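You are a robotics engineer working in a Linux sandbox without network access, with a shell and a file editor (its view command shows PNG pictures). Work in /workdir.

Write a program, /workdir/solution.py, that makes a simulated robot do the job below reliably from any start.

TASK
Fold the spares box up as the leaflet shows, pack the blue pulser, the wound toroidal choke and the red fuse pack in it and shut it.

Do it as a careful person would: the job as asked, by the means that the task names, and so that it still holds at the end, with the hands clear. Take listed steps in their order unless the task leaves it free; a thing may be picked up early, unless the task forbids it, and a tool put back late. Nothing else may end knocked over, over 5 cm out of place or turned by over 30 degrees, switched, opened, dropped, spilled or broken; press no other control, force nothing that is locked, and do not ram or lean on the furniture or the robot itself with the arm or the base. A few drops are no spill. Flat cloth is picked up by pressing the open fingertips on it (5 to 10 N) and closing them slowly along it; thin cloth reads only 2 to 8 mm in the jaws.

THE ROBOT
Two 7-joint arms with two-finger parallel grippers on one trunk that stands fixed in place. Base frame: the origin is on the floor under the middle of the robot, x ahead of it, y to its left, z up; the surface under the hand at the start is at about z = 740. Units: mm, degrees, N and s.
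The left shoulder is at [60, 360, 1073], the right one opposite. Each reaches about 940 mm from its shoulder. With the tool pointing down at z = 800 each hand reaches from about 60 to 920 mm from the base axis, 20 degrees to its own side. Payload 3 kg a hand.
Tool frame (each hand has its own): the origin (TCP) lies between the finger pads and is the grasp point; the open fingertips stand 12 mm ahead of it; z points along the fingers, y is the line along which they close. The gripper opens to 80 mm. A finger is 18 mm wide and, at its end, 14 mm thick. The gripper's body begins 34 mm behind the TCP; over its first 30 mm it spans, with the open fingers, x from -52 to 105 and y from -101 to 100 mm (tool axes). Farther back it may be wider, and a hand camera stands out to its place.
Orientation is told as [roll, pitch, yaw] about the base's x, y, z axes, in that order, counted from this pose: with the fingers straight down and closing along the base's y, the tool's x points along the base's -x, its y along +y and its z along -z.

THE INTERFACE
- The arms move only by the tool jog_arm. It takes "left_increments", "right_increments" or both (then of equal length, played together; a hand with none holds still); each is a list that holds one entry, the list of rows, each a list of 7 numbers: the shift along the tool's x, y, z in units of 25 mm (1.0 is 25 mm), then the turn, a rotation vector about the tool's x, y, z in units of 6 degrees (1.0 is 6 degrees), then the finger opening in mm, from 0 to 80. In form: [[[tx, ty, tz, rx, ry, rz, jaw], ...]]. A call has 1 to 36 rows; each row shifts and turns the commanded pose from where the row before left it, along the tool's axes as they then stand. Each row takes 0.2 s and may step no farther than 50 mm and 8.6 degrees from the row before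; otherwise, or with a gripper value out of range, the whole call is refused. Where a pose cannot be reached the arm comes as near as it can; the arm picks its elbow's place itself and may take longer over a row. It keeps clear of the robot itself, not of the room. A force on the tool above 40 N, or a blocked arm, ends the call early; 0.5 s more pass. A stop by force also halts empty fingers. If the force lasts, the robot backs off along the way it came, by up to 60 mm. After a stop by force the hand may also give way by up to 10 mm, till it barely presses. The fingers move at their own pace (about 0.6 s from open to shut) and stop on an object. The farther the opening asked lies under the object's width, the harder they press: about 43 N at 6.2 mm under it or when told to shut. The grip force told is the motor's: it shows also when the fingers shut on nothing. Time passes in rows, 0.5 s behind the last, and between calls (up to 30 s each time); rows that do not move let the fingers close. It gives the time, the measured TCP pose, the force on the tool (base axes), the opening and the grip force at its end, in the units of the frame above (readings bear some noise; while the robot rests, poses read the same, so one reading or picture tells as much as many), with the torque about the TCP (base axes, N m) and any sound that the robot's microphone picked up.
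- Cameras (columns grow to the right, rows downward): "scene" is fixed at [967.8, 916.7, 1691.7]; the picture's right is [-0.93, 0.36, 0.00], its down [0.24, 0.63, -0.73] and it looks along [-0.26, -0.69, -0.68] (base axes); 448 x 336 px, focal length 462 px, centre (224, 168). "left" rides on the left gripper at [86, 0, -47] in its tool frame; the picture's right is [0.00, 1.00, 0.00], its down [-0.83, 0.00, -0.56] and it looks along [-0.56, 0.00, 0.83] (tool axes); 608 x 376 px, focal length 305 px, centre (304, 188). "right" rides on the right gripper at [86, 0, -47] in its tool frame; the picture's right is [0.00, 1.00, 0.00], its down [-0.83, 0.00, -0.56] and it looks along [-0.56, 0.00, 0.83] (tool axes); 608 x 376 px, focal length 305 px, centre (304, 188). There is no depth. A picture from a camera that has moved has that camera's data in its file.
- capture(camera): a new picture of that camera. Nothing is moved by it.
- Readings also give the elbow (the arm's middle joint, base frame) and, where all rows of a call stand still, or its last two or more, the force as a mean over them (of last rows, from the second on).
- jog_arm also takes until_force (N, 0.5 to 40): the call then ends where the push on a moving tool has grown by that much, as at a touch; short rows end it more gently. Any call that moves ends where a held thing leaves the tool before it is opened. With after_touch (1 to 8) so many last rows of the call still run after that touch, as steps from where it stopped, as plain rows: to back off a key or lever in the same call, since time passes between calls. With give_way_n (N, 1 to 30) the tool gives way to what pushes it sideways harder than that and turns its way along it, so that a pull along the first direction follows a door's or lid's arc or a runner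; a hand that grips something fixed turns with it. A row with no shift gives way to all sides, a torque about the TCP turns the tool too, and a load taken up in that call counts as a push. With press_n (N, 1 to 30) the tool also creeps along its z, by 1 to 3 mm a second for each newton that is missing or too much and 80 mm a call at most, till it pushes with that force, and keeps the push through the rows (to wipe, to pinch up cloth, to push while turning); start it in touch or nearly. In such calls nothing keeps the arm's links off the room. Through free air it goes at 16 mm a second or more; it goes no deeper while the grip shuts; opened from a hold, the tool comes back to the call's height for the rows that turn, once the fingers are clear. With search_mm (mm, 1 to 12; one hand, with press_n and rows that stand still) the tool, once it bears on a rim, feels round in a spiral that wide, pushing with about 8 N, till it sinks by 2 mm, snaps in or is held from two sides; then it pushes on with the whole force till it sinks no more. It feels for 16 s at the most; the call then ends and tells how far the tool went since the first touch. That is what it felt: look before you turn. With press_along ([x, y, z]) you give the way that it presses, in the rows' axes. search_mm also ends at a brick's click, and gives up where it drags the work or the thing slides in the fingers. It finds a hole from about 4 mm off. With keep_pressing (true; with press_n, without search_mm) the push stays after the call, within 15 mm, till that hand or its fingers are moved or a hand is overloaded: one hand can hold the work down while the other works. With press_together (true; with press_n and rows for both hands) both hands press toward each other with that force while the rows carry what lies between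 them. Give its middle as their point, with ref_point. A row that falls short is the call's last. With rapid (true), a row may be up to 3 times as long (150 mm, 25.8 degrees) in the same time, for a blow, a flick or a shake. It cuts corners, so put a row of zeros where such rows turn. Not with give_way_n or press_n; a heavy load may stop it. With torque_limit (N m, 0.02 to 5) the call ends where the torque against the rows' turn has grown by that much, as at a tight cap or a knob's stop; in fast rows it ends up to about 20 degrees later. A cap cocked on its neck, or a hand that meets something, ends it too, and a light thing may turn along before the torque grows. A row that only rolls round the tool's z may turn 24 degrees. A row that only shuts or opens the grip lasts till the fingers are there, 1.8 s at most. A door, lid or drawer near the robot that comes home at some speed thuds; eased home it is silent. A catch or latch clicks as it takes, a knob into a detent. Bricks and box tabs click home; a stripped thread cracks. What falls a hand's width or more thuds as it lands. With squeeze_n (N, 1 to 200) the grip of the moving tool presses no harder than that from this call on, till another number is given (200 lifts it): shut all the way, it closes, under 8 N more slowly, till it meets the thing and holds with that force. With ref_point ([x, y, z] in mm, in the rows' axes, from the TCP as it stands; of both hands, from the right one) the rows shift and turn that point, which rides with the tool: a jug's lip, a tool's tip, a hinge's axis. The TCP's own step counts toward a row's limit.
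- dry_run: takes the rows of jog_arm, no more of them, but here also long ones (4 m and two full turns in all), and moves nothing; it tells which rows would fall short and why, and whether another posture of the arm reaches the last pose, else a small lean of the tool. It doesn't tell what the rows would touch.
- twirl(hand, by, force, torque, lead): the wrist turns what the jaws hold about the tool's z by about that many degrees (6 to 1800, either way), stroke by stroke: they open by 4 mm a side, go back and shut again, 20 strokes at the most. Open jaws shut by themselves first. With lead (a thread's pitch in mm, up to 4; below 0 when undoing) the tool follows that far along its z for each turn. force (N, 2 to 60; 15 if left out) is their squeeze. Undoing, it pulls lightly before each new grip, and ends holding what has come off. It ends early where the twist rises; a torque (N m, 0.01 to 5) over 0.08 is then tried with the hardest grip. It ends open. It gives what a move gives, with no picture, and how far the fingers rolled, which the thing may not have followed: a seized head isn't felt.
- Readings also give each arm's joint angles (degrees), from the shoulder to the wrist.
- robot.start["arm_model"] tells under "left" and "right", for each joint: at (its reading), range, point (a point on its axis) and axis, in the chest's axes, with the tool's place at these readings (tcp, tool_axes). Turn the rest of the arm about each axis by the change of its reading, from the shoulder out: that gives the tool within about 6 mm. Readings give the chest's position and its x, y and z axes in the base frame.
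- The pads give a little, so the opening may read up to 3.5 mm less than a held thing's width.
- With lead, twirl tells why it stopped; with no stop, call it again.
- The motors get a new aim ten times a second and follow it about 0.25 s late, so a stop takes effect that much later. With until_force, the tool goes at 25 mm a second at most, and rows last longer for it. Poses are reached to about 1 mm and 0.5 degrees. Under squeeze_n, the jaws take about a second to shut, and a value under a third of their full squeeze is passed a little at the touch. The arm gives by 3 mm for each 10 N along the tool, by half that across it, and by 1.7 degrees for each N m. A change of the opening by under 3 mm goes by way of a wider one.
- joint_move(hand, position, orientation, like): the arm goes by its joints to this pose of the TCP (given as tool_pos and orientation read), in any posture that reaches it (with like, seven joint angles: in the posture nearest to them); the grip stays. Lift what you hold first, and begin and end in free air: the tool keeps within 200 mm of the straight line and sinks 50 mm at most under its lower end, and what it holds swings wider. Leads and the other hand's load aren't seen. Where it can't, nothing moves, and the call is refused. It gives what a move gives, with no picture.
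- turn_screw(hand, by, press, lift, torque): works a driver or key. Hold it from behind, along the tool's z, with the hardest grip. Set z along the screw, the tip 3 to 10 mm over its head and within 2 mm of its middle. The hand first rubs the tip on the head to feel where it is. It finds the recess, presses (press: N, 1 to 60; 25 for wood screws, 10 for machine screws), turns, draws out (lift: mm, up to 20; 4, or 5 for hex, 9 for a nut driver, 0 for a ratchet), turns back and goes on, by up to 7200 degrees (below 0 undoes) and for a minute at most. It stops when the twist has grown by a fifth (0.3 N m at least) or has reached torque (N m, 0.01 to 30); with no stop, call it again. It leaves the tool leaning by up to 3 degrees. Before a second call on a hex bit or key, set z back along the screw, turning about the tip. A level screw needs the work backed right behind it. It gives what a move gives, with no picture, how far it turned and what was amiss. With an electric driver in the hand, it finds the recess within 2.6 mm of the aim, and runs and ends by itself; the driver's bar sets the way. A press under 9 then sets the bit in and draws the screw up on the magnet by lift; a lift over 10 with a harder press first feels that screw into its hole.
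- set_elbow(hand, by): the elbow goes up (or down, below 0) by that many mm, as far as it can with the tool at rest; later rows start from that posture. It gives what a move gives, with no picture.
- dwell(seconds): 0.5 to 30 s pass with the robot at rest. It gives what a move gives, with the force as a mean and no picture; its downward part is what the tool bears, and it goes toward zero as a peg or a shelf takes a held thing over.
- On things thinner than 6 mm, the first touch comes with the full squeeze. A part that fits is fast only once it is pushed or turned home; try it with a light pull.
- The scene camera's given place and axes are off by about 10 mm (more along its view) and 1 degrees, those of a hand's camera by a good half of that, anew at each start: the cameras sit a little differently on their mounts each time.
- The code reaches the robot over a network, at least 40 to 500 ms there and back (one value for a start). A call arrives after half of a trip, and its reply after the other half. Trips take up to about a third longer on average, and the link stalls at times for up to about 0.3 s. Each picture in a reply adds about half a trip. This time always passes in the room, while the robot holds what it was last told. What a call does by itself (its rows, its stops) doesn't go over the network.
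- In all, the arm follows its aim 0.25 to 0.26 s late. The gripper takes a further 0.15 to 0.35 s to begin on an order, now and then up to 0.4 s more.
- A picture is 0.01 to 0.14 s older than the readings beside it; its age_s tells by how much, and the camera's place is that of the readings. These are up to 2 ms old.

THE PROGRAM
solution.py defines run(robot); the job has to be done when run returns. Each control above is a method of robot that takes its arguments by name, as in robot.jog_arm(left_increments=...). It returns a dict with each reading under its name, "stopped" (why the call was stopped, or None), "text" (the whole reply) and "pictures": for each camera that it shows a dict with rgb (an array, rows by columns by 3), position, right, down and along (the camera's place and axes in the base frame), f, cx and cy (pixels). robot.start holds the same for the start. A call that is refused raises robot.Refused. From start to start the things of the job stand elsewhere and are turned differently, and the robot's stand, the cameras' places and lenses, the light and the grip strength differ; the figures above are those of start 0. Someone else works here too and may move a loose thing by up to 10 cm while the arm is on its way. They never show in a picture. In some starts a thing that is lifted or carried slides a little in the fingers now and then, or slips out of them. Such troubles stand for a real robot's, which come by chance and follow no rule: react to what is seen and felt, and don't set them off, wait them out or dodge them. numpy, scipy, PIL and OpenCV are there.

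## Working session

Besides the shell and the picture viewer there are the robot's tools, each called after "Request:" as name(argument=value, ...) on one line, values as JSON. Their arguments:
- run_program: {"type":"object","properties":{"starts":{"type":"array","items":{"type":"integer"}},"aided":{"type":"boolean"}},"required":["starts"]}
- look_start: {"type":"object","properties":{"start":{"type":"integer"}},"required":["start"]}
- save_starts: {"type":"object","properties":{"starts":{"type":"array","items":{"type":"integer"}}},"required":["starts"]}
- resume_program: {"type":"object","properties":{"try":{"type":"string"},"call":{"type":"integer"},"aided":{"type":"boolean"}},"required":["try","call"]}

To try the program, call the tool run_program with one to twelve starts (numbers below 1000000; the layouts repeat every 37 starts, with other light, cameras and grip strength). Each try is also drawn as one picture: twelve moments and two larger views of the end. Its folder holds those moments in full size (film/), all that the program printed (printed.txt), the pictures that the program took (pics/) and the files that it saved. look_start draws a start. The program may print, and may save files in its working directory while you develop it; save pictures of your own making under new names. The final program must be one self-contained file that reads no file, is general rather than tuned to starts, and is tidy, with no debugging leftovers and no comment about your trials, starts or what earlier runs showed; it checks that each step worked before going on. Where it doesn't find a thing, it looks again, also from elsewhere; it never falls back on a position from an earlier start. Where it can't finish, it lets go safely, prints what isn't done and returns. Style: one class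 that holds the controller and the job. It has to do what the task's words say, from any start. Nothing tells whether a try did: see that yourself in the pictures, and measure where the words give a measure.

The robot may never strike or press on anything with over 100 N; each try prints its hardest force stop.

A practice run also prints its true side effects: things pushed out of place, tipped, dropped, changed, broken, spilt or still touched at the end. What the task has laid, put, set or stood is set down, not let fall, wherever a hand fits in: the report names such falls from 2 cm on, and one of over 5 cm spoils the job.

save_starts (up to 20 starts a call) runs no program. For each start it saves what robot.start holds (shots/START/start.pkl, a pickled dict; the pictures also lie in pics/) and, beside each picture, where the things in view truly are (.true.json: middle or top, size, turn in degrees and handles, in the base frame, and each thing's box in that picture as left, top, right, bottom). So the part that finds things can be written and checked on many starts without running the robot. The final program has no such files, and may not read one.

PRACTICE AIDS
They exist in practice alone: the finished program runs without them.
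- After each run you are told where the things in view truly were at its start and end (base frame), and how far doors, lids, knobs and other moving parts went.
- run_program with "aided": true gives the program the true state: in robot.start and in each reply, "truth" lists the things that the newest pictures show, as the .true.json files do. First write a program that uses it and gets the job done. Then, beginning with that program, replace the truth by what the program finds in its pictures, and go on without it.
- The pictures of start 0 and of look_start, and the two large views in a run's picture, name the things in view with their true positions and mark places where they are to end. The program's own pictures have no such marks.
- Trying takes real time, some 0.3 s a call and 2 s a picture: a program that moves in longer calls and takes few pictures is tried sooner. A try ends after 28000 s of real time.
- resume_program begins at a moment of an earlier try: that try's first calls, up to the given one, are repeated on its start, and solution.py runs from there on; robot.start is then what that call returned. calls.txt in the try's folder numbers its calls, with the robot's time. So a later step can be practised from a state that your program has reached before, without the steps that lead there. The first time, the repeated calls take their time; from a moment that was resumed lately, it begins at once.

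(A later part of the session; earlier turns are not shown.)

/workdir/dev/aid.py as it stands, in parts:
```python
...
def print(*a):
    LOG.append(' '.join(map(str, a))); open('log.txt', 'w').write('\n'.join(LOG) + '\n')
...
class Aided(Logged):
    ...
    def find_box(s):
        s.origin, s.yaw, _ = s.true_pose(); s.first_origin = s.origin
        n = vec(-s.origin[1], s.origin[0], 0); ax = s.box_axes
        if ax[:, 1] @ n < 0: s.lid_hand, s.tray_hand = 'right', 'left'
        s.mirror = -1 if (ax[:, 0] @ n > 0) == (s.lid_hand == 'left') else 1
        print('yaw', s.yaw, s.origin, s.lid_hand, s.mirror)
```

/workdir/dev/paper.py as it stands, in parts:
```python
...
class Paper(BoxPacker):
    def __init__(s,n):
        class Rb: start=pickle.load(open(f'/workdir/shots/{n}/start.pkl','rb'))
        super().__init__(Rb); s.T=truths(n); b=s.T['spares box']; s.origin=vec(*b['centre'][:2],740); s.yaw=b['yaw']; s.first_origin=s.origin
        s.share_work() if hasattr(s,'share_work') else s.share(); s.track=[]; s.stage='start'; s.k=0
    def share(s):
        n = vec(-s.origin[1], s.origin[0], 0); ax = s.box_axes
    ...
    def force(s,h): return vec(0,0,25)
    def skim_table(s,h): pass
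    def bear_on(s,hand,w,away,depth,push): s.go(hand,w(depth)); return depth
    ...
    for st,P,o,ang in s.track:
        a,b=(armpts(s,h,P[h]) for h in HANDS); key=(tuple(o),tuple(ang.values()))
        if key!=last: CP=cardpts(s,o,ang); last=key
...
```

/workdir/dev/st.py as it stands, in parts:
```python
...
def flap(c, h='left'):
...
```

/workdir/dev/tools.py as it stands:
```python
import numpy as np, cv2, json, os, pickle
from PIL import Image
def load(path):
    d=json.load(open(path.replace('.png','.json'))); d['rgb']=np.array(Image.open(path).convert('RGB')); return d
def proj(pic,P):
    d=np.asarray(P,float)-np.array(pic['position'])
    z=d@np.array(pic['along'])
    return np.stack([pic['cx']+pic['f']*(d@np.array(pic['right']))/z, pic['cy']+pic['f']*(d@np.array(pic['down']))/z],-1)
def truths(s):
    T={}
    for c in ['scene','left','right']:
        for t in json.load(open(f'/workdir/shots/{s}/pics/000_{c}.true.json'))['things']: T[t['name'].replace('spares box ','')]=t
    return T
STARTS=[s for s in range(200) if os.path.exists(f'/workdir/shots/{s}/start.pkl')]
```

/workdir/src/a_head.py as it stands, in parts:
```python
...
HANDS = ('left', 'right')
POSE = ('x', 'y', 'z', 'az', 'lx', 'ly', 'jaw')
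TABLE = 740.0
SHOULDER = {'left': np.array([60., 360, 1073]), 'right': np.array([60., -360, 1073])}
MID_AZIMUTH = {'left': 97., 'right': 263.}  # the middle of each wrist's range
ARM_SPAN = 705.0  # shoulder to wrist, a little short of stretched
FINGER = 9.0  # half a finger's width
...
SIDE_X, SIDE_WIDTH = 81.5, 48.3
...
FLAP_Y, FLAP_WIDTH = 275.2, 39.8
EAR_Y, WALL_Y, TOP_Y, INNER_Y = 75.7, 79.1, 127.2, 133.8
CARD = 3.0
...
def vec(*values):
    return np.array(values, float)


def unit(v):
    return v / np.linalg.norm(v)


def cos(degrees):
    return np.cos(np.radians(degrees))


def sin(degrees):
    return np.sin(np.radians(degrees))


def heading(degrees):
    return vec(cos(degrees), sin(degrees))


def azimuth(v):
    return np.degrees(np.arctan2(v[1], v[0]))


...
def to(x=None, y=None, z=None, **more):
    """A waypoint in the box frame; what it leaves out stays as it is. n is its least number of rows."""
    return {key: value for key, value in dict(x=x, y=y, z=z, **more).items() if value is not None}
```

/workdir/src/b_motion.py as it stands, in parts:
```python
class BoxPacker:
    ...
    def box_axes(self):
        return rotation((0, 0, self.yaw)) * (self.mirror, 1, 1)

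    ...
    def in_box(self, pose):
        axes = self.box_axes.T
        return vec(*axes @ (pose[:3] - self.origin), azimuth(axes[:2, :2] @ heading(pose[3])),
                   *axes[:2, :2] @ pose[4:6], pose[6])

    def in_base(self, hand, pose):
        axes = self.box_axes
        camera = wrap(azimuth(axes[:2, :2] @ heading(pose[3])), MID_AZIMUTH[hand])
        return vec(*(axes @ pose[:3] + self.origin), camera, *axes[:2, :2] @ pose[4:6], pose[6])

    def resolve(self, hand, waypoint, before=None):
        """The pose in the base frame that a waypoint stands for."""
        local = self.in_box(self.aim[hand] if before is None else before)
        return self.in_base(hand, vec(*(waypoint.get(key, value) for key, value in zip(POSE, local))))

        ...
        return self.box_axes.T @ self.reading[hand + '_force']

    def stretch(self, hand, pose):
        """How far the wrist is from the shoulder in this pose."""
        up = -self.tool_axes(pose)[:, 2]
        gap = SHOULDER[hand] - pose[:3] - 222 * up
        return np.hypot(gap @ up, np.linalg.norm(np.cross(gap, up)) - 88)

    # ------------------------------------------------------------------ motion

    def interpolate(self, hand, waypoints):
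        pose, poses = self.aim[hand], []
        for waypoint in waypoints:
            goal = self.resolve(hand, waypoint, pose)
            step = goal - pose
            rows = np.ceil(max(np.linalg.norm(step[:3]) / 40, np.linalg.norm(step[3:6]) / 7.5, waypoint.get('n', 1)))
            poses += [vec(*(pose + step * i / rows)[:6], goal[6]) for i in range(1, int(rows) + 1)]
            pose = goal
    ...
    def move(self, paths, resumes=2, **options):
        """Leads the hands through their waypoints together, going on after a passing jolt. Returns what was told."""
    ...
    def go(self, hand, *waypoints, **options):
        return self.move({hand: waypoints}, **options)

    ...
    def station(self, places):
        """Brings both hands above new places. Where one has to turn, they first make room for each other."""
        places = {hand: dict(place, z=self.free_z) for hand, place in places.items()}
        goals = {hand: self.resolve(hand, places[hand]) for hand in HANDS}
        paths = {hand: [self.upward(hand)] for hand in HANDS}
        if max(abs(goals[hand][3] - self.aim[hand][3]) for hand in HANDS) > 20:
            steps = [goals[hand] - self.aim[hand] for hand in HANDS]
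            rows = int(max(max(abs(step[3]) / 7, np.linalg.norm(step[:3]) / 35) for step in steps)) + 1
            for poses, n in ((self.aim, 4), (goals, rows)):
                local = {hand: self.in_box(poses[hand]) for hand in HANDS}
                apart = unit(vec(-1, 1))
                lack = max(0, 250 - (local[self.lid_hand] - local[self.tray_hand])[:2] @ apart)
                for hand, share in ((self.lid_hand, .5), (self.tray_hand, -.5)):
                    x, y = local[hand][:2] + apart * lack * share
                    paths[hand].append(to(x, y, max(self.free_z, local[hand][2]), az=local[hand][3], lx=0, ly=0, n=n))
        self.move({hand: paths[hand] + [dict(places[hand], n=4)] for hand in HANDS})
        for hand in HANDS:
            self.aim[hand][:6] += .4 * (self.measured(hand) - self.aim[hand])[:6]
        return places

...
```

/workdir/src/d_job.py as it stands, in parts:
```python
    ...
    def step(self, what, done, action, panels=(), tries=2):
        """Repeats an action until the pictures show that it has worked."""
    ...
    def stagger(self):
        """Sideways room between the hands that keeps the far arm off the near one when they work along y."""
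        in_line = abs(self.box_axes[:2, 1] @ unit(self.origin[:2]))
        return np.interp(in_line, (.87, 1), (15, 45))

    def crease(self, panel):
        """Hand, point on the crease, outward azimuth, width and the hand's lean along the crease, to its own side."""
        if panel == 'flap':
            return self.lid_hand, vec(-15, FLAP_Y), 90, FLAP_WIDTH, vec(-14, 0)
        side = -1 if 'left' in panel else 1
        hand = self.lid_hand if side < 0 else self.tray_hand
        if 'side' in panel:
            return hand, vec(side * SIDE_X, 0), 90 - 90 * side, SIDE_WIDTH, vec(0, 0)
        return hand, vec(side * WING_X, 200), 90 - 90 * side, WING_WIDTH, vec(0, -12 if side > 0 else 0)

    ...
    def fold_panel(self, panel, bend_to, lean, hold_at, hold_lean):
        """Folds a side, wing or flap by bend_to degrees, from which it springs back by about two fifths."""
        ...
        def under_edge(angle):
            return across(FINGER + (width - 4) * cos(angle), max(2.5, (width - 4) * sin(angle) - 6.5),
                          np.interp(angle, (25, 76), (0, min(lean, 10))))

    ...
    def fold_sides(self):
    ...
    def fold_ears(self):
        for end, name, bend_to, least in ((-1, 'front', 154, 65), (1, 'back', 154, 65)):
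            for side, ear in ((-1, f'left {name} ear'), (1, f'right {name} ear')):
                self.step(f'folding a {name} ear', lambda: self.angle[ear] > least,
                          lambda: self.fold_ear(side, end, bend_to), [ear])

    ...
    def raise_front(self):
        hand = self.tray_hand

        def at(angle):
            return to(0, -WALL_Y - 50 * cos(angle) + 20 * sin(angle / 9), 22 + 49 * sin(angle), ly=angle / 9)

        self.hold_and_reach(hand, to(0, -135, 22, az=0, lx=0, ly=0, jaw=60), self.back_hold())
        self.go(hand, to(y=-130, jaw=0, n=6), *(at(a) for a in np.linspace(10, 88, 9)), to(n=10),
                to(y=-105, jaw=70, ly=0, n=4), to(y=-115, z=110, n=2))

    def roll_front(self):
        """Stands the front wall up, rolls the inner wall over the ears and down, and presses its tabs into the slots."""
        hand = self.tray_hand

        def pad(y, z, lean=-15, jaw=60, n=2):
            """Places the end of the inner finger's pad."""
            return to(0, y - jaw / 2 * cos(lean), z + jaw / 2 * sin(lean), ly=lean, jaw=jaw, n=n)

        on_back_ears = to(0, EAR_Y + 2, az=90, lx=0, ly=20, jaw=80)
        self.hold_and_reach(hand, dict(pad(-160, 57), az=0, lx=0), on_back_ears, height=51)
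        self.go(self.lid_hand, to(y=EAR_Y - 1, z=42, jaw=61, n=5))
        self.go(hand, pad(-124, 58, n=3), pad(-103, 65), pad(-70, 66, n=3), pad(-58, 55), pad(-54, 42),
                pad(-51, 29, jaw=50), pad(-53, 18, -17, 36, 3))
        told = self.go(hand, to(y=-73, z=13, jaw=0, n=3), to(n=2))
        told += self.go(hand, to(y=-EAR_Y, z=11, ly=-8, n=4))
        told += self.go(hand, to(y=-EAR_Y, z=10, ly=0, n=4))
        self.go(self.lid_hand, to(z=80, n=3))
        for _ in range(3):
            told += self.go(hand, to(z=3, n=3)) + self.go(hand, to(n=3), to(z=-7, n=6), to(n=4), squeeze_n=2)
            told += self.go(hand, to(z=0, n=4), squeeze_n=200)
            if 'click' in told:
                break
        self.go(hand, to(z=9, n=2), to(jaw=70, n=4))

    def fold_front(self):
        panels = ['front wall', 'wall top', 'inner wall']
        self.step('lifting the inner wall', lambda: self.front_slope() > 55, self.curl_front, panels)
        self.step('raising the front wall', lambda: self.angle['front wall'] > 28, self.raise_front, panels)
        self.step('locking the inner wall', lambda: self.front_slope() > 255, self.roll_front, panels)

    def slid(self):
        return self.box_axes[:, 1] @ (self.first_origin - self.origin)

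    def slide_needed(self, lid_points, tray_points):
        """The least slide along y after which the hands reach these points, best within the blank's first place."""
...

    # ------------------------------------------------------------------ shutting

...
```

```bash
cd /workdir && for r in 012 013 040 041 043 044; do echo == $r; dev/L $r | grep -E 'BW' | cut -c1-170 | head -13; done; sed -n 1,200p runs/044_start4/solution.py | tail -32
```

```text
== 012
#6 t=31.6 | l [-73.7 -0. 29.9] e=[-1.7 -0. -0.1] F=[-3.1 -0. 2.1] w=50.0 | box [1. -0.5 1.] -90.0 t0 LS=122 RS=1 BW=1
#6 dwell t=37.3 | l [-73.6 -0.1 29.9] e=[-1.6 -0.1 -0.1] F=[-2.9 0.4 2.1] w=50.0 | box [1. -0.5 1.] -90.0 t0 LS=122 RS=1 BW=1
#7 t=38.6 | l [-132.9 -0.1 15.8] e=[-0.9 -0.1 0.8] F=[1.1 -0.5 0.1] w=50.0 | box [1. -0.5 1.] -90.0 t0 LS=71 RS=1 BW=1
#8 t=40.3 | l [-72.4 -0.3 28.4] e=[-0.4 -0.3 -1.6] F=[-3.4 0.3 0.6] w=50.0 | box [2. -1.5 2.] -90.0 t0 LS=124 RS=1 LB=-1 BW=1 RW=1
#8 dwell t=51.0 | l [-71.9 -0.5 28.9] e=[0.1 -0.5 -1.1] F=[-3. 0.4 2.] w=50.0 | box [1. -1.5 1.] -90.0 t0 LS=124 RS=1 LB=-1 BW=1 RW=1
== 013
x5 3 edge=[-129.5 0.5 1.6] F=[-6.9 -0.1 6.] LS=0.1 edge=[-128.9 0.3 9.5] F=[-4.6 0.4 -0.8] LS=0.2 box [-0.2 0.7 5.] -90.0 t2 RS=2 BW=1 False
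x0shut 3 edge=[-129.1 0.8 0.1] F=[-7.1 -0.1 6.6] LS=0.1 edge=[-128.8 0.2 7.9] F=[-6.9 0.5 0.8] LS=0.1 box [0.8 0.7 4.] -90.0 t2 RS=2 BW=1 False
out0 1.5 edge=[-130.1 -0.5 0.1] F=[-3.3 -2.3 5.5] LS=0.1 edge=[-129.2 -0.4 8.1] F=[0.2 -0.1 -0.1] LS=0.2 box [-0.2 0.7 4.] -90.0 t2 RS=2 BW=1 False
out0 3 edge=[-128.8 -0.6 0.2] F=[-3. -2.2 6.] LS=0.2 edge=[-128.6 -0.6 7.9] F=[-5. 0.7 -0.2] LS=0.2 box [-0.2 0.7 4.] -90.0 t2 RS=2 BW=1 False
== 040
#4 t308 L[-31.1 236.6 124.6] F[0 2 1] w10 | RS=90 BW=21 LID=24
#5 t311 L[-28.2 299.7 22.4] F[0 -1 0] w10 | BW=3 LID=4 FL=97
#6 t314 L[-30.7 186.5 150.6] F[0 2 2] w10 | box=[0 -1 2]-93t0 BW=12 LID=58
#7 t316 L[-30.3 90.3 176.6] F[0 0 0] w10 | box=[0 0 2]-93t0 BW=2 LID=16
== 041
#4 t311 L[-34.2 215. 153.2] F[-2 3 1] w3 | box=[0 2 2]-93t0 BW=32 LID=17 FL=52
#5 t317 L[-34.4 56.1 208.6] F[-1 0 0] w3 | box=[-1 2 3]-93t1 LB=89 RB=89 BW=82 LID=18 FL=14
#6 t319 L[-36.1 203.5 163.2] F[-2 2 3] w3 | box=[1 1 2]-93t0 LB=87 RB=88 BW=40 LID=13 FL=50
#7 t322 L[-36.2 224.2 231.7] F[0 0 0] w80 | box=[1 2 2]-93t0 BW=37 LID=8 FL=51
#8 t327 L[-20.6 214.4 112.6] F[0 4 4] w30 | box=[1 1 1]-93t0 BW=39 LID=14 FL=54
#9 t330 L[-20.2 85.4 169.9] F[0 1 0] w30 | box=[0 2 2]-93t0 LB=89 RB=89 BW=82 FL=1
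#10 t331 L[-20.9 44.5 166.2] F[-1 0 0] w30 | LB=90 RB=90 BW=90 LID=21 FL=6
#11 t335 R[197.6 -59. 67.6] F[0 -1 0] w40 | box=[0 -45 1]-93t0 LB=89 RB=89 BW=79 LID=15 FL=29
#12 t337 L[-21.2 -8.1 129.5] F[1 0 1] w30 | box=[0 -66 1]-93t0 LB=90 RB=90 BW=90 LID=21 FL=38
#13 t339 L[-19.3 -28.9 91.4] F[-1 0 0] w30 | box=[3 -149 -8]-90t19 LB=88 RB=89 BW=63 LID=11 RW=92 FL=34
#14 t340 L[-19.9 -34.9 66.8] F[0 1 1] w30 | box=[3 -148 -8]-90t21 BW=65 FL=33
#15 t344 L[-20.2 -35.6 47.1] F[0 0 1] w30 | box=[3 -147 -8]-90t21 BW=67
#16 t345 L[-19.9 -36.2 68.4] F[0 0 -1] w30 | box=[3 -145 -18]-90t41 RB=88 BW=50 LID=9
== 043
#1 t324 L[-248.5 201.3 224.3] F[-1 0 0] w80 R[79.8 -47.7 88.7] F[0 0 -1] w40 | box=[0 0 1]-93t0 LS=89 RS=90 LB=87 RB=88 IW=97 BW=37 LID=8 LW=93 RW=93 FL=51
#2 look scene box=[0 0 1]-93t0 LS=89 RS=90 LB=87 RB=88 WT=82 IW=97 BW=37 LID=8 LW=93 RW=93 FL=51
#5 t338 R[-37.9 -23.3 6.7] F[0 0 0] w54 | box=[-15 -5 1]-83t0 BW=36
#10 t357 R[34. -24.7 89.6] F[0 -1 0] w49 | box=[-13 -14 1]-84t0 BW=35
#13 t368 R[-2.1 36.7 7.] F[0 0 1] w29 | box=[-12 -7 1]-84t0 RB=86 BW=31
== 044
#1 t377 L[-27.4 249. 83.2] F[0 1 2] w31 R[14.1 -91.5 29.3] F[1 -1 -1] w60 | box=[0 -2 1]-84t0 LS=89 RS=90 LB=87 RB=86 FW=90 WT=82 IW=97 BW=36 LID=10 LW=93 RW=93 FL=88
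#2 t382 L[-27.2 88.1 173.1] F[0 1 0] w31 | box=[1 -2 1]-84t0 LB=89 RB=89 BW=78 LID=15 FL=62
#3 t385 L[-25.4 22.5 129.9] F[1 1 1] w31 | box=[1 -2 1]-83t0 LB=90 RB=90 FW=89 BW=90 LID=37
#4 t386 L[-25.1 -7.4 87.4] F[0 2 1] w31 | box=[0 0 1]-83t0 FW=90 BW=89 LID=69 RW=92 FL=-26
#5 t389 R[24.3 -108.2 71.9] F[0 1 0] w20 | BW=90 LID=67 FL=6
#7 t392 R[24.5 -80. 60.5] F[0 -1 -1] w20 | box=[0 1 1]-83t0 LB=89 BW=88 LID=70 FL=-10
#9 t394 L[-25.6 -11.7 77.1] F[1 0 4] w30 | LB=90 BW=89 LID=76 FL=-42
#10 t395 L[-26.1 -12.5 70.3] F[0 1 4] w30 | box=[-1 1 1]-83t0 BW=88 LID=81 FL=-56
#11 t397 R[23.8 -118.3 60.3] F[1 1 1] w20 | BW=89 FL=-9
#12 t398 L[-25.7 -13.5 58.3] F[0 -1 2] w30 | LB=89 BW=88 LID=89
#13 t401 L[-25.9 -12.9 52.5] F[-2 0 9] w30 | RB=89 FW=89 BW=87 LID=94 FL=-49
#14 t403 L[-25.3 -14.3 72.4] F[-1 1 0] w30 | box=[0 1 1]-83t0 BW=86 LID=82 FL=-9
#15 t410 L[-25.8 58.8 202.2] F[0 0 0] w30 | LB=87 RB=88 BW=54 LID=57 FL=-7
    h = 'right'; s = 1
    mv = lambda ws, **k: c.move(**{h: ws}, **k)
    c.frame()
    station(c, 70, **{h: P(0, -194, az=-90, lx=0, ly=0, j=12), OTHER[h]: P(-s * 45, 118, az=90, lx=0, ly=20, j=40)})
    c.r.set_elbow(hand='left', by=-60); c.n += 1
    c.move(**{OTHER[h]: PRESS, h: [P(z=8, n=3), P(z=3, n=3), P(z=0.5, n=4)]})
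    ground(c, h)
    def arc(a, d, up=0, **k): return P(0, -136.2 - (52 - d) * cosd(a), .5 + max(0, (52 - d) * sind(a) - up), **k)
    mv([arc(0, 6, n=6), P(n=2), arc(3, 6)])
    mv([arc(a, 6) for a in (10, 20, 30, 40, 50, 60)])
    mv([arc(60, -8, n=2), P(y=-196, n=3)])
    mv([P(z=8, n=3), P(z=2.5, n=2), P(y=-186, n=2)])
    mv([arc(a, 4, 8) for a in (15, 25, 35, 45, 55, 65, 75)])
    mv([P(0, -130, 36, n=2), P(0, -115, 30, n=2), P(0, -108, 21, n=2), P(n=8)])
    mv([P(0, -120, 40, n=2), P(0, -150, 60, n=2), P(0, -135, 75, n=2), P(az=0, j=50)])
def carry(c):
    h = 'right'; s = 1
    mv = lambda ws, **k: c.move(**{h: ws}, **k)
    c.frame()
    mv([P(0, -133, 22, n=4), P(y=-131, j=0, n=5)])
    def at(a): return P(0, -79.1 - 50 * cosd(a) + 20 * sind(a / 9), 22 + 49 * sind(a), ly=a / 9)
    mv([at(a) for a in (10, 20, 30, 40)])
    mv([at(a) for a in (50, 60, 70, 80, 88)] + [P(n=10)])
    mv([P(y=-105, j=70, ly=0, n=4), P(y=-115, z=105, ly=-10, n=2), P(y=-175, ly=-20, j=30, n=3)])
def roll(c):
    h = 'right'; s = 1
    mv = lambda ws, **k: c.move(**{h: ws}, **k)
    def pin(y, z, ly=-20, j=30, n=2):
        o = j / 2 + 14
        return P(0, y - o * cosd(ly), z + o * sind(ly), ly=ly, j=j, n=n)
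    mv([pin(-145, 60, n=3), pin(-111, 62, n=3)])
    mv([pin(-90, 69), pin(-62, 68, n=3)])
```

```bash
cd /workdir && grep -n "def job" -A22 runs/041_start4/solution.py | head -40 || true; diff <(cat runs/041_start4/solution.py) <(cat runs/040_start4/solution.py) | grep '^<' | head -30; dev/L 041 | head -4 | cut -c1-220
```

```text
< def raise_lid(c, h='left'):
<     mv = lambda ws, **k: c.move(**{h: ws}, **k)
<     c.frame(); X = -35; o = OTHER[h]
<     station(c, 70, **{h: P(X, 278, az=180, lx=0, ly=0, j=50), o: P(81.5, -45, az=-90, lx=0, ly=-15, j=40)})
<     c.move(**{o: [P(z=28, n=4), P(j=0, n=5)], h: [P(z=14, n=4), P(y=275.2, j=0, n=5)]})
<     def arc(a):
<         t = a / 4
<         return P(X, 79.1 + 196.1 * cosd(a) - 12.5 * sind(t), 1.5 + 196.1 * sind(a) + 12.5 * cosd(t), ly=-t)
<     mv([arc(a) for a in range(5, 46, 5)])
<     mv([arc(a) for a in range(50, 96, 5)] + [P(n=15)])
<     mv([arc(a) for a in range(90, 49, -5)])
<     mv([P(j=80, n=4), P(y=225, z=230, n=3)])
< def shut(c, h='left'):
<     mv = lambda ws, **k: c.move(**{h: ws}, **k)
<     X = -20; o = OTHER[h]
<     mv([P(X, 260, 220, az=90, ly=10, j=30), P(z=110, n=4), P(y=215, n=3)])
<     mv([P(X, 87 + 196 * cosd(a), 196 * sind(a) - 38 + (a - 50) / 3) for a in range(50, 91, 5)])
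<     def arc(a, r, **k): return P(X, 79.1 + 10 + r * cosd(a), 51 + r * sind(a), **k)
<     mv([arc(a, 122 + (a - 90) / 10) for a in (95, 100, 105, 110)])
<     c.move(**{o: [P(j=40, n=4), P(z=70, n=3), P(200, -60, n=4)]})
<     mv([arc(a, 124) for a in range(115, 141, 5)])
<     mv([arc(a, 124) for a in range(145, 161, 5)])
<     mv([arc(a, 124) for a in range(163, 173, 3)])
<     mv([arc(a, 124) for a in range(175, 182, 2)] + [P(n=10)])
<     mv([P(z=70, n=3)])
<     mv([P(y=60, z=200, n=6)])
#3 t309 L[-35.9 275.9 14.4] F[-1 4 1] w3 R[81.9 -45.8 26.3] F[1 -4 1] w3 | box=[0 1 2]-93t0 LS=89 RS=90 LB=87 RB=88 IW=97 LW=93 RW=93 FL=91
#4 t311 L[-34.2 215. 153.2] F[-2 3 1] w3 | box=[0 2 2]-93t0 BW=32 LID=17 FL=52
#5 t317 L[-34.4 56.1 208.6] F[-1 0 0] w3 | box=[-1 2 3]-93t1 LB=89 RB=89 BW=82 LID=18 FL=14
#6 t319 L[-36.1 203.5 163.2] F[-2 2 3] w3 | box=[1 1 2]-93t0 LB=87 RB=88 BW=40 LID=13 FL=50
```

```bash
cd /workdir && python3 - <<'E'
s=open('src/d_job.py').read()
a=s.index("    def slid(self):"); b=s.index("    # ------------------------------------------------------------------ shutting")
s=s[:a]+'''    def slide_needed(self, lid_points, tray_points, least, most):
        """The slide along y after which the hands reach these points, best between least and most from the first place."""
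        slid = self.box_axes[:, 1] @ (self.origin - self.first_origin)

        def excess(slide):
            return max(self.stretch(hand, self.in_base(hand, vec(x, y + slide, 0, 0, 0, 0, 0))) - ARM_SPAN
                       for hand, points in ((self.lid_hand, lid_points), (self.tray_hand, tray_points))
                       for x, y in points)

        wanted = np.clip(slid, least, most) - slid
        return min(wanted + np.arange(-240, 240, 5.), key=lambda slide: (max(0, excess(slide)), abs(slide - wanted)))

    def park_place(self, hand):
        """Beside the box on the hand's own side, out of the other's way."""
        side = 1 if hand == 'left' else -1
        local = self.in_box(vec(380, 300 * side, TABLE + 230, 90 * side, 0, 0, 60))
        return dict(zip(POSE, local))

    def slide_blank(self, distance):
        """Draws the flat blank along its own length, with the fingertips of both hands pressed on it."""
        places = self.station({self.lid_hand: to(-35, 230, az=90, lx=0, ly=0, jaw=60),
                               self.tray_hand: to(35, 0, az=-90, lx=0, ly=0, jaw=60)})
        self.move({hand: [dict(place, z=12), to(z=5, n=3), to(z=0, n=3),
                          to(y=place['y'] + distance, n=int(abs(distance) / 8) + 2), to(z=12, n=3)]
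                   for hand, place in places.items()})
        self.origin = self.origin + self.box_axes[:, 1] * distance * .8

    def slide_tray(self, distance):
        """Draws the box along its own length by its front wall."""
        hand, grip, rows = self.tray_hand, to(0, -EAR_Y, az=0, lx=0, ly=0, jaw=50), int(abs(distance) / 20) + 2
        self.station({hand: grip, self.lid_hand: to(-70, 130 + max(distance, 0), az=90, lx=0, ly=0, jaw=50)})
        self.go(hand, dict(grip, z=22, n=5), to(jaw=0, n=5), to(y=distance - EAR_Y, n=rows), to(n=2), to(jaw=50, n=4))
        self.origin = self.origin + self.box_axes[:, 1] * distance

    def bring_in_reach(self, slide, *needs):
        self.step('sliding the box into reach', lambda: abs(self.slide_needed(*needs)) < 12,
                  lambda: slide(self.slide_needed(*needs)))

    def raise_lid(self):
        """Folds the back wall: one hand holds a side while the other swings the lid up by its flap."""
        hand, holder = self.lid_hand, self.tray_hand

        def at(angle, **more):
            lean = max(0, angle - 25) * .45
            tip = vec(WALL_Y, CARD / 2) + (FLAP_Y - WALL_Y) * heading(angle) + 12.5 * heading(90 + lean)
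            return to(-35, *tip, ly=-lean, **more)

        self.station({hand: dict(at(0), y=FLAP_Y + 8, az=180, lx=0, jaw=60),
                      holder: to(SIDE_X, -40, az=-90, lx=0, ly=-15, jaw=40)})
        self.move({hand: [to(z=14, n=5), at(0, jaw=0, n=6)], holder: [to(z=28, n=5), to(jaw=0, n=6)]})
        self.free_z = 200.0
        self.go(hand, *(at(a) for a in range(5, 91, 5)), to(n=15))
        self.go(hand, *(at(a) for a in range(85, 49, -5)), to(jaw=70, n=4))
        self.go(holder, to(jaw=40, n=3))

    def fold_lid(self):
        self.bring_in_reach(self.slide_tray, [(-134, 200), (-69, 335), (-35, 283)], [(134, 154), (20, 172), (0, -EAR_Y)], -80, -70)
        self.step('folding the flap', lambda: self.angle['flap'] > 52, lambda: self.fold_panel('flap', 112, 15, 103, 0), ['flap'])
        for wing in ('left wing', 'right wing'):
            self.step('folding a wing', lambda: self.angle[wing] > 87, lambda: self.fold_panel(wing, 178, 8, 128, 14), [wing])
        self.bring_in_reach(self.slide_tray, [(-35, 283)], [(SIDE_X, -100), (25, -240)], -140, 120)
        self.step('folding the back wall', lambda: self.angle['back wall'] > 20, self.raise_lid, ['back wall', 'lid', 'flap'])

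    def fold_tray(self):
        self.bring_in_reach(self.slide_blank, [(-145, 0), (100, 150), (-100, 150)],
                            [(145, 0), (-100, -160), (100, -160), (0, -246)], -200, 200)
        self.fold_sides()
        self.fold_ears()
        self.fold_front()

'''+s[b:]
s=s.replace('''        hand = self.tray_hand

        def pad(''','''        hand, x = self.tray_hand, max(0, self.stagger() - 22)

        def pad(''').replace("return to(0, y - jaw / 2 * cos(lean)","return to(x, y - jaw / 2 * cos(lean)").replace("on_back_ears, height=51)","on_back_ears, height=48, press=12)")
open('src/d_job.py','w').write(s)
s=open('dev/paper.py').read()
s=s.replace("        a,b=(armpts","        for h in HANDS: P[h][2]=max(P[h][2],743.2+9*sin(np.hypot(*P[h][4:6]))) if P[h][2]<740.5 else P[h][2]\n        a,b=(armpts")
open('dev/paper.py','w').write(s)
E
time python3 dev/paper.py 's.fold_tray(),s.fold_lid(),print(s.box_axes[:,1]@(s.origin-s.first_origin)//1,end=" "),setattr(s,"stage","shut"),s.shut_lid()'
```

```text
Traceback (most recent call last):
  File "/workdir/dev/paper.py", line 64, in <module>
    s=Paper(n); eval(sys.argv[1]); res={}; LF=leafpts(s); last=None
                ~~~~^^^^^^^^^^^^^
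  File "<string>", line 1, in <module>
  File "<string>", line 536, in fold_tray
  File "<string>", line 373, in fold_sides
  File "/workdir/dev/paper.py", line 36, in step
    s.stage=(''.join(w[0] for w in panels[0].split()).upper()+(what[:2] if 'wall' in what or 'side' in what else '') if panels else what[:5]); action(); s.rise()
                                                                                                                                               ~~~~~~^^
  File "<string>", line 374, in <lambda>
  File "<string>", line 363, in fold_panel
  File "<string>", line 326, in lift_edge
TypeError: Paper.skim_table() takes 2 positional arguments but 3 were given

real	0m0.897s
user	0m0.605s
sys	0m0.130s
```

```bash
cd /workdir && sed -i 's/def skim_table(s,h): pass/def skim_table(s,*a): pass/' dev/paper.py; cat > dev/P <<'E'
#!/bin/bash
cd /workdir; export OMP_NUM_THREADS=1 OPENBLAS_NUM_THREADS=1
python3 dev/paper.py "$1" 0,1,2,3,4,5,6,8,9,10,11,12,13,14,15,16,17,18 > /tmp/p1 2>&1 &
python3 dev/paper.py "$1" 19,20,21,22,23,24,25,26,27,28,29,30,31,32,33,34,35,36,44 > /tmp/p2 2>&1; wait; cat /tmp/p1 /tmp/p2
E
chmod +x dev/P; time dev/P 's.fold_tray(),s.fold_lid(),print(s.box_axes[:,1]@(s.origin-s.first_origin)//1,end=" "),setattr(s,"stage","shut"),s.shut_lid()'
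```

```text
-134.0 0 -38 LW:R-18 RW:R-10 RW:c-1
-114.0 1 -91 slidi:R-10 LFE:a-2 F:R-20 F:a-5 LW:R-18 RW:c-1 shut:R-24
-73.0 2 -43 RW:c-1
-73.0 3 -59 LW:R-1 RW:c-1
-73.0 4 -90 F:R-9 F:a-7 LW:R-6 RW:c-1 shut:R-11
-73.0 5 -66 LSra:L-4 RW:c-1
-73.0 6 -58 RW:c-1
-73.0 8 -43 RW:c-1
-104.0 9 -36 LSra:L-22 RSfo:L-2 LW:R-16 RW:R-8 RW:c-1
-73.0 10 -86 LSra:L-24 F:a-6 RW:c-1
-129.0 11 -19 LSfo:a-3 LW:R-4 RW:c-1 BWfo:R-7
-74.0 12 -55 LW:R-3 RW:c-1
-74.0 13 -77 LSra:L-1 RW:c-1
-73.0 14 -71 RW:c-1
-74.0 15 -110 LSra:L-27 RW:c-1 shut:R-0
-74.0 16 -69 RW:c-1
-73.0 17 -24 RW:c-1
-140.0 18 -48 LW:R-17 RW:R-8 RW:c-1
-74.0 19 -102 F:a-5 RW:c-1
-73.0 20 -112 LW:L-16 RW:c-1
-73.0 21 -72 LSra:L-4 RW:c-1
-73.0 22 -65 LSra:L-14 RW:c-1
-73.0 23 -70 LSra:L-30 RW:c-1
-138.0 24 -62 LW:R-2 RW:c-1
-73.0 25 -80 slidi:L-11 RSfo:L-9 F:R-18 LW:R-16 RW:c-1 shut:R-28
-73.0 26 -80 LSra:L-14 F:a-1 RW:c-1
152.0 27 84 FWlo:R-0 RW:c-1
-74.0 28 -75 RW:c-1
-140.0 29 -15 LSra:a-1 LSfo:a-8 LW:R-1 RW:c-1 slidi:R-10 BWfo:L-7 shut:L-9
-74.0 30 -77 RW:c-1
-73.0 31 -66 RW:c-1
-73.0 32 -16 LSra:a-3 LSfo:a-10 RW:c-1
-74.0 33 -67 RW:c-1
-83.0 34 -32 LW:R-14 RW:R-6 RW:c-1
-58.0 35 68 LSra:L-32 RSfo:L-9 RFE:L-6 RW:c-1
-104.0 36 -45 LW:R-22 RW:R-14 RW:c-1
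-74.0 44 -102 RW:c-1
real	1m6.746s
user	2m2.216s
sys	0m0.304s
```

```bash
cd /workdir && python3 - <<'E'
s=open('src/d_job.py').read()
s=s.replace('''        """The slide along y after which the hands reach these points, best between least and most from the first place."""''','''        """The slide along y that brings these (x, y, lx, ly) in reach, best between least and most from the first place."""''')
s=s.replace("vec(x, y + slide, 0, 0, 0, 0, 0)","vec(x, y + slide, 0, 0, lx, ly, 0)").replace("for x, y in points)","for x, y, lx, ly in points)")
s=s.replace('''self.slide_tray, [(-134, 200), (-69, 335), (-35, 283)], [(134, 154), (20, 172), (0, -EAR_Y)], -80, -70)''','''self.slide_tray, [(-134, 200, 0, 0), (-15, 332, -14, 0)],
                            [(134, 200, 0, -12), (51, 180, 10, 0), (0, -EAR_Y, 0, 0)], -80, -70)''')
s=s.replace('''[(-35, 283)], [(SIDE_X, -100), (25, -240)], -140, 120)''','''[(-35, 283, 0, 0), (-25, 255, 0, 22)], [(25, -145, 0, -25)], -140, 200)''')
s=s.replace('''[(-145, 0), (100, 150), (-100, 150)],
                            [(145, 0), (-100, -160), (100, -160), (0, -246)], -200, 200)''','''[(-145, 0, 0, 0), (92, 101, 0, 12), (-92, 101, 0, 12)],
                            [(145, 0, 0, 0), (-92, -101, 0, -12), (0, -195, 0, -15)], -200, 200)''')
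s=s.replace("np.interp(angle, (25, 76), (0, min(lean, 10)))","np.interp(angle, (12, 60), (0, min(lean, 10)))")
s=s.replace('''        if panel == 'flap':
            hold['x'] = 20
''','''        hold.update({'flap': to(x=20), 'left wing': to(y=180)}.get(panel, {}))
''')
s=s.replace('''        for wing in ('left wing', 'right wing'):
            self.step('folding a wing', lambda: self.angle[wing] > 87, lambda: self.fold_panel(wing, 178, 8, 128, 14), [wing])''','''        for wing in ('left wing', 'right wing'):
            self.step('folding a wing', lambda: self.angle[wing] > 87, lambda: self.fold_panel(wing, 178, 10, 128, 10), [wing])''')
open('src/d_job.py','w').write(s)
E
sed -i 's/^ARM_SPAN = 705.0/ARM_SPAN = 708.0/' src/a_head.py
python3 dev/paper.py 's.fold_tray(),s.fold_lid(),print(s.box_axes[:,1]@(s.origin-s.first_origin)//1,end=" "),setattr(s,"stage","shut"),s.shut_lid()' 0,1,4,18,20,25,27,29,32,35,36 v
```

```text
-138.0 0 -38 LW:c-2 RW:c-0
   ('LW', 'c') -2 [-131.  200.    2.  180.    0.    0.   20.] [ 51. 180.   1.   0.  10.  -0.  60.]
   ('RW', 'c') 0 [-51. 200.   1. 180. -10.  -0.  60.] [132. 200.   5.   0.  -0. -12.   0.]
-138.0 1 -91 slidi:R-10 LFE:a-7 F:R-20 F:a-5 LW:R-18 LW:c-2 RW:c-0 shut:R-2
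   ('slidi', 'R') -10 [-35. 230.   2.  90.   0.   0.  60.] [ 35.  -0.   2. -90.   0.   0.  60.]
   ('LFE', 'a') -7 [-35. 115. 130.  90.   0.  18.  70.] [ -92. -101.  130.  -90.   -0.  -12.   32.]
   ('F', 'R') -20 [-55. 370. 130.  90.   0.   0.  50.] [ 60. 132. 130. -90.   0.   0.  50.]
   ('F', 'a') -5 [-15. 310.  29.  90. -14.   0.   0.] [ 20. 172.   3. -90.   0.   0.  60.]
   ('LW', 'R') -18 [-56. 371. 130.  90.   0.   0.   0.] [ 61. 134. 130. -90.   0.   0.  60.]
   ('LW', 'c') -2 [-132.  200.    2. -180.    0.    0.   20.] [ 51. 180.   1.  -0.  10.  -0.  60.]
   ('RW', 'c') 0 [ -51.  200.    1. -180.  -10.    0.   60.] [132. 200.   5.   0.  -0. -12.   0.]
   ('shut', 'R') -2 [-22. 264. 200.  90.  -0.  22.  40.] [  22. -108.  200.  -90.   -0.  -25.   50.]
-73.0 4 -90 F:R-9 F:a-7 LW:R-6 LW:c-2 RW:c-0 shut:R-11
   ('F', 'R') -9 [-55. 370. 130.  90.   0.   0.  50.] [ 60. 132. 130. -90.   0.   0.  50.]
   ('F', 'a') -7 [-15. 310.  29.  90. -14.   0.   0.] [ 20. 172.   3. -90.   0.   0.  60.]
   ('LW', 'R') -6 [-56. 371. 130.  90.   0.   0.   0.] [ 61. 134. 130. -90.   0.   0.  60.]
   ('LW', 'c') -2 [-132.  200.    2.  180.    0.    0.   20.] [ 51. 180.   1.  -0.  10.  -0.  60.]
   ('RW', 'c') 0 [-51. 200.   1. 180. -10.  -0.  60.] [132. 200.   5.  -0.   0. -12.   0.]
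   ('shut', 'R') -11 [-22. 264. 200.  90.   0.  22.  40.] [  22. -108.  200.  -90.    0.  -25.   50.]
-140.0 18 -48 LW:c-2 RW:c-0
   ('LW', 'c') -2 [-132.  200.    2.  180.    0.    0.   20.] [ 51. 180.   1.  -0.  10.  -0.  60.]
   ('RW', 'c') 0 [-51. 200.   1. 180. -10.  -0.  60.] [132. 200.   5.  -0.   0. -12.   0.]
-73.0 20 -112 LW:L-11 LW:c-2 RW:c-0
   ('LW', 'L') -11 [-132.  200.    1. -180.    0.    0.   20.] [ 51. 180.   5.  -0.  10.  -0.  60.]
   ('LW', 'c') -2 [-132.  200.    2. -180.    0.    0.   20.] [ 51. 180.   1.  -0.  10.  -0.  60.]
   ('RW', 'c') 0 [ -51.  200.    1. -180.  -10.    0.   60.] [132. 200.   5.  -0.   0. -12.   0.]
-103.0 25 -80 LSra:L-15 RSfo:L-4 F:R-18 LW:R-16 LW:c-2 RW:c-0 shut:R-3
   ('LSra', 'L') -15 [-134.  -84.  264. -116.    0.    0.   80.] [ 214. -137.  227.  -80.    0.    0.   80.]
   ('RSfo', 'L') -4 [-34.  -0.   5. 180. -12.  -0.  60.] [145.  -0.   1.  -0.   0.   0.  20.]
   ('F', 'R') -18 [-55. 370. 130.  90.   0.   0.  50.] [ 60. 132. 130. -90.   0.   0.  50.]
   ('LW', 'R') -16 [-56. 371. 130.  90.   0.   0.   0.] [ 61. 134. 130. -90.   0.   0.  60.]
   ('LW', 'c') -2 [-132.  200.    2.  180.    0.    0.   20.] [ 51. 180.   1.  -0.  10.  -0.  60.]
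   ('RW', 'c') 0 [-51. 200.   1. 180. -10.  -0.  60.] [132. 200.   5.  -0.   0. -12.   0.]
   ('shut', 'R') -3 [-17. 264. 200.  90.   0.  22.  40.] [  17. -108.  200.  -90.   -0.  -25.   50.]
151.0 27 84 LW:c-2 RW:c-0
   ('LW', 'c') -2 [-131.  200.    2.  180.    0.    0.   20.] [ 51. 180.   1.  -0.  10.  -0.  60.]
   ('RW', 'c') 0 [-51. 200.   1. 180. -10.  -0.  60.] [131. 200.   5.  -0.  -0. -12.   0.]
-140.0 29 -15 LSra:a-1 LSfo:a-8 LW:c-2 RW:c-0 slidi:R-10 BWfo:L-7 shut:L-9
   ('LSra', 'a') -1 [-123.   -0.   31.  180.    0.    0.   20.] [31. -0.  4.  0.  8. -0. 60.]
   ('LSfo', 'a') -8 [-53.  -0.  14. 180. -20.   0.  20.] [46. -0.  3.  0.  0.  0. 60.]
   ('LW', 'c') -2 [-132.  200.    2.  180.    0.    0.   20.] [ 51. 180.   1.   0.  10.  -0.  60.]
   ('RW', 'c') 0 [-51. 200.   1. 180. -10.  -0.  60.] [132. 200.   5.   0.  -0. -12.   0.]
   ('slidi', 'R') -10 [-92. 244. 130. 180.   0.   0.  60.] [175. 156. 130.   0.   0.   0.   0.]
   ('BWfo', 'L') -7 [-35. 203. 164. 180.   0. -11.  70.] [ 82. -40.  28. -90.   0. -15.  40.]
   ('shut', 'L') -9 [ -8.  16. 134.  90.   0.  22.  40.] [   7. -143.   26.  -90.   -0.  -25.   50.]
-73.0 32 -16 LSra:a-3 LSfo:a-10 LW:c-2 RW:c-0
   ('LSra', 'a') -3 [-123.    0.   31.  180.    0.    0.   20.] [31. -0.  4.  0.  8. -0. 60.]
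   ('LSfo', 'a') -10 [-53.  -0.  14. 180. -20.   0.  20.] [47. -0.  3.  0.  0.  0. 60.]
   ('LW', 'c') -2 [-132.  200.    2.  180.    0.    0.   20.] [ 51. 180.   1.   0.  10.  -0.  60.]
   ('RW', 'c') 0 [-51. 200.   1. 180. -10.  -0.  60.] [132. 200.   5.   0.  -0. -12.   0.]
-58.0 35 68 LSra:L-32 RSfo:L-9 RFE:L-6 LW:c-2 RW:c-0
   ('LSra', 'L') -32 [-117.  134.  229.  114.    0.    0.   80.] [252. -69. 212.  40.   0.   0.  80.]
   ('RSfo', 'L') -9 [-33.   0.   5. 180. -12.   0.  60.] [145.  -0.   1.   0.   0.   0.  20.]
   ('RFE', 'L') -6 [-35. 115.   6.  90.   0.  18.  70.] [  92. -101.   11.  -90.   -0.  -12.   32.]
   ('LW', 'c') -2 [-131.  200.    2.  180.    0.    0.   20.] [ 51. 180.   1.   0.  10.  -0.  60.]
   ('RW', 'c') 0 [-51. 200.   1. 180. -10.  -0.  60.] [132. 200.   5.   0.  -0. -12.   0.]
-114.0 36 -45 LW:c-2 RW:c-0
   ('LW', 'c') -2 [-132.  200.    2.  180.    0.    0.   20.] [ 51. 180.   1.  -0.  10.  -0.  60.]
   ('RW', 'c') 0 [-51. 200.   1. 180. -10.  -0.  60.] [131. 200.   5.  -0.   0. -12.   0.]
```

```bash
cd /workdir && python3 - <<'E'
s=open('src/d_job.py').read()
s=s.replace("'left wing': to(y=180)","'left wing': to(y=192)").replace("(51, 180, 10, 0)","(51, 192, 10, 0)").replace("(-25, 255, 0, 22)","(-25, 265, 0, 22)")
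open('src/d_job.py','w').write(s)
s=open('src/b_motion.py').read()
s=s.replace('''                    paths[hand].append(to(x, y, max(self.free_z, local[hand][2]), az=local[hand][3], lx=0, ly=0, n=n))
''','''                    via = to(x, y, max(self.free_z, local[hand][2]), az=local[hand][3], lx=0, ly=0, n=n)
                    paths[hand].append(self.within_reach(hand, via))
''')
s=s.replace('''    # ------------------------------------------------------------------ motion
''','''    def within_reach(self, hand, waypoint):
        """The waypoint, drawn toward the shoulder as far as it has to be."""
        pose = self.resolve(hand, waypoint)
        while self.stretch(hand, pose) > ARM_SPAN:
            pose[:2] += 4 * unit((SHOULDER[hand] - pose[:3])[:2])
        return dict(waypoint, **to(*self.in_box(pose)[:2]))

    def share_work(self):
        """The left hand takes the lid unless that points clearly to the right."""
        leftward = heading(azimuth(self.origin) + 90)
        self.lid_hand, self.tray_hand = HANDS if heading(self.yaw + 90) @ leftward > -.1 else HANDS[::-1]
        self.mirror = -1 if (heading(self.yaw) @ leftward > 0) == (self.lid_hand == 'left') else 1

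    # ------------------------------------------------------------------ motion
''')
open('src/b_motion.py','w').write(s)
s=open('dev/aid.py').read()
a=s.index("        n = vec(-s.origin[1]"); b=s.index("        print('yaw'")
s=s[:a]+"        s.share_work()\n"+s[b:]
open('dev/aid.py','w').write(s)
E
python3 dev/paper.py 's.fold_tray(),s.fold_lid(),print(s.lid_hand,s.box_axes[:,1]@(s.origin-s.first_origin)//1,end=" "),setattr(s,"stage","shut"),s.shut_lid()' 1,4,19,25,29,44,15; dev/mk 's.survey(); s.raise_lid(); s.rise(); s.survey(); s.shut_lid(); s.rise(); s.survey(); s.robot.dwell(seconds=20); s.survey(); print(s.true_angles())' Aided 062 144
```

```text
left -123.0 1 -91 LFE:a-32 FWra:a-12 FWlo:a-14 slidi:a-14 F:a-14 F:R-4 LW:a-7 RW:c-0
left -93.0 4 -90 F:a-7 RW:c-0
left -169.0 19 -102 slidi:R-31 LFE:a-42 FWra:a-10 FWlo:a-14 slidi:a-14 F:a-12 F:R-3 LW:a-5 RW:c-0
left -113.0 25 -80 LSra:L-15 RSfo:L-4 F:R-0 RW:c-0
left -140.0 29 -15 LSra:a-1 LSfo:a-8 RW:c-0 BWfo:L-7 shut:L-9
right -74.0 44 -102 RW:c-0
right -74.0 15 -110 LSra:L-27 RW:c-0 shut:R-0
```

Request:
resume_program(try="062_start6", call=144, aided=true)

```text
start 6: the program ran to its end; ended at 377 s after 14 calls; force stops 3, the hardest at 40 N; side effects: kitbox roll is still touched; kitbox flap is still touched; picture: runs/063_start6/film.png
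truly, at the start (base frame, mm): spares box middle [543.0, 48.0, 741.0], turned -58.0 degrees; blue pulser middle [872.0, 63.0, 750.0], turned 59.0 degrees; spares box inside top [545.0, 49.0, 743.0], turned -58.0 degrees; wound toroidal choke middle [612.0, -147.0, 750.0], turned -180.0 degrees; red fuse pack middle [770.0, -56.0, 750.0], turned -134.0 degrees; spares box right front ear middle [509.0, -97.0, 741.0], turned to -0.0 degrees (shut 90.0, open 0.0); spares box left side middle [488.0, 138.0, 741.0], turned to 0.0 degrees (shut 90.0, open 0.0); spares box left back ear middle [575.0, 192.0, 741.0], turned to 0.0 degrees (shut 90.0, open 0.0); spares box right side middle [599.0, -42.0, 741.0], turned to 0.0 degrees (shut 90.0, open 0.0); spares box wall top middle [432.0, -21.0, 741.0], turned to -0.0 degrees (shut 90.0, open 0.0); spares box inner wall middle [409.0, -35.0, 741.0], turned to 0.0 degrees (shut 90.0, open 0.0); spares box front wall middle [455.0, -6.0, 741.0], turned to -0.0 degrees (shut 90.0, open 0.0); spares box left front ear middle [399.0, 83.0, 741.0], turned to -0.0 degrees (shut 90.0, open 0.0); spares box left lid wing middle [667.0, 236.0, 741.0], turned to 0.0 degrees (shut 90.0, open 0.0); spares box back wall middle [631.0, 102.0, 741.0], turned to -0.0 degrees (shut 90.0, open 0.0); spares box right back ear middle [686.0, 12.0, 741.0], turned to 0.0 degrees (shut 90.0, open 0.0)
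truly, at the end (base frame, mm): spares box middle [495.0, 6.0, 741.0], turned -57.0 degrees; blue pulser middle [872.0, 63.0, 750.0], turned 59.0 degrees; spares box inside top [497.0, 7.0, 743.0], turned -57.0 degrees; wound toroidal choke middle [612.0, -147.0, 750.0], turned -180.0 degrees; spares box wall top middle [432.0, -35.0, 790.0], turned to 77.7 degrees (shut 90.0, open 0.0); spares box front wall middle [429.0, -37.0, 766.0], turned to 89.6 degrees (shut 90.0, open 0.0); spares box inner wall middle [435.0, -33.0, 767.0], turned to 101.3 degrees (shut 90.0, open 0.0); spares box lid flap middle [714.0, 148.0, 840.0], turned to 61.4 degrees (shut 90.0, open 0.0); spares box lid middle [655.0, 110.0, 791.0], turned to -2.0 degrees (shut 90.0, open 0.0); spares box left lid wing middle [611.0, 171.0, 809.0], turned to 95.2 degrees (shut 90.0, open 0.0); spares box right side middle [540.0, -63.0, 766.0], turned to 89.6 degrees (shut 90.0, open 0.0); spares box left side middle [451.0, 75.0, 766.0], turned to 88.8 degrees (shut 90.0, open 0.0); spares box right lid wing middle [693.0, 43.0, 809.0], turned to 91.6 degrees (shut 90.0, open 0.0); spares box right back ear middle [591.0, 2.0, 766.0], turned to 85.4 degrees (shut 90.0, open 0.0); spares box left back ear middle [531.0, 95.0, 766.0], turned to 84.7 degrees (shut 90.0, open 0.0); spares box back wall middle [580.0, 61.0, 752.0], turned to 25.2 degrees (shut 90.0, open 0.0)
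truly, parts that move: spares box right front ear turns from 90 (shut) to 0 (open) degrees: -0 at the start, -0 to 89.6 on the way, 89.6 at the end; spares box left side turns from 90 (shut) to 0 (open) degrees: 0 at the start, 0 to 88.8 on the way, 88.8 at the end; spares box left back ear turns from 90 (shut) to 0 (open) degrees: 0 at the start, 0 to 89 on the way, 84.7 at the end; spares box right side turns from 90 (shut) to 0 (open) degrees: 0 at the start, 0 to 89.6 on the way, 89.6 at the end; spares box wall top turns from 90 (shut) to 0 (open) degrees: -0 at the start, -0 to 78 on the way, 77.7 at the end; spares box inner wall turns from 90 (shut) to 0 (open) degrees: 0 at the start, 0 to 101.3 on the way, 101.3 at the end; spares box front wall turns from 90 (shut) to 0 (open) degrees: -0 at the start, -0 to 89.6 on the way, 89.6 at the end; spares box left front ear turns from 90 (shut) to 0 (open) degrees: -0 at the start, -0 to -0 on the way, -0 at the end
```

```bash
cd /workdir && dev/L
```

```text
#147 station t347 A[-35.4 283.1 129.4] F[-1 1 0] w60 B[81.7 -40.2 130.] F[0 -1 0] w40 | box=[0 0]0t0 LS=89 RS=89 LF=90 RF=90 LB=85 RB=85 FW=90 WT=78 IW=101 LW=95 RW=92 FL=66
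#148 raise_lid t350 A[-35.8 275.1 13.9] F[0 -1 2] w3 B[82. -39.4 28.] F[-1 2 1] w2 | FL=90
#149 raise_lid t357 A[-35.4 73.1 208.4] F[0 1 0] w3 | LB=89 RB=89 BW=82 LID=10 FL=27
#150 raise_lid t361 A[-35. 202.9 163.6] F[-1 -1 -1] w70 | LB=85 RB=86 BW=35 LID=0 FL=51
#151 raise_lid t363 B[82. -39.3 28.1] F[0 0 0] w40 | 
#156 shut_lid t373 A[-10. 264.6 48.4] F[1 1 0] w40 B[5.7 -106.2 48.4] F[-1 -1 3] w50 | box=[1 -21]0t0 LID=-2 FL=63 // stopped in row 9 (right hand): t
#157 shut_lid t375 A[-8.5 264.8 49.6] F[0 0 0] w40 B[7.7 -108.3 47.] F[0 -1 2] w50 | box=[3 -20]1t0 FL=61 // stopped in row 6 (right hand): t
#158 shut_lid t377 A[-7.8 264.2 49.5] F[0 1 0] w40 B[6.1 -107.9 47.6] F[1 -1 4] w50 | box=[3 -22]1t0 // stopped in row 6 (right hand): t
 s.raise_lid(); s.rise(); s.survey(); s.shut_lid(); s.rise(); s.survey(); s.robot.dwell(seconds=20); s.survey(); print(s.true_angles())
 ~~~~~~~~~~^^
 File "solution.py", line 576, in shut_lid
 self.move({pusher: [places[pusher], behind(first)], tucker: [places[tucker], tuck(-100, 30), tuck(-82, 30)]})
 ~~~~~~~~~^^^^^^^^^^^^^^^^^^^^^^^^^^^^^^^^^^^^^^^^^^^^^^^^^^^^^^^^^^^^^^^^^^^^^^^^^^^^^^^^^^^^^^^^^^^^^^^^^^^^
 File "solution.py", line 225, in move
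 raise InterruptedError('a hand was stopped')
InterruptedError: a hand was stopped
```

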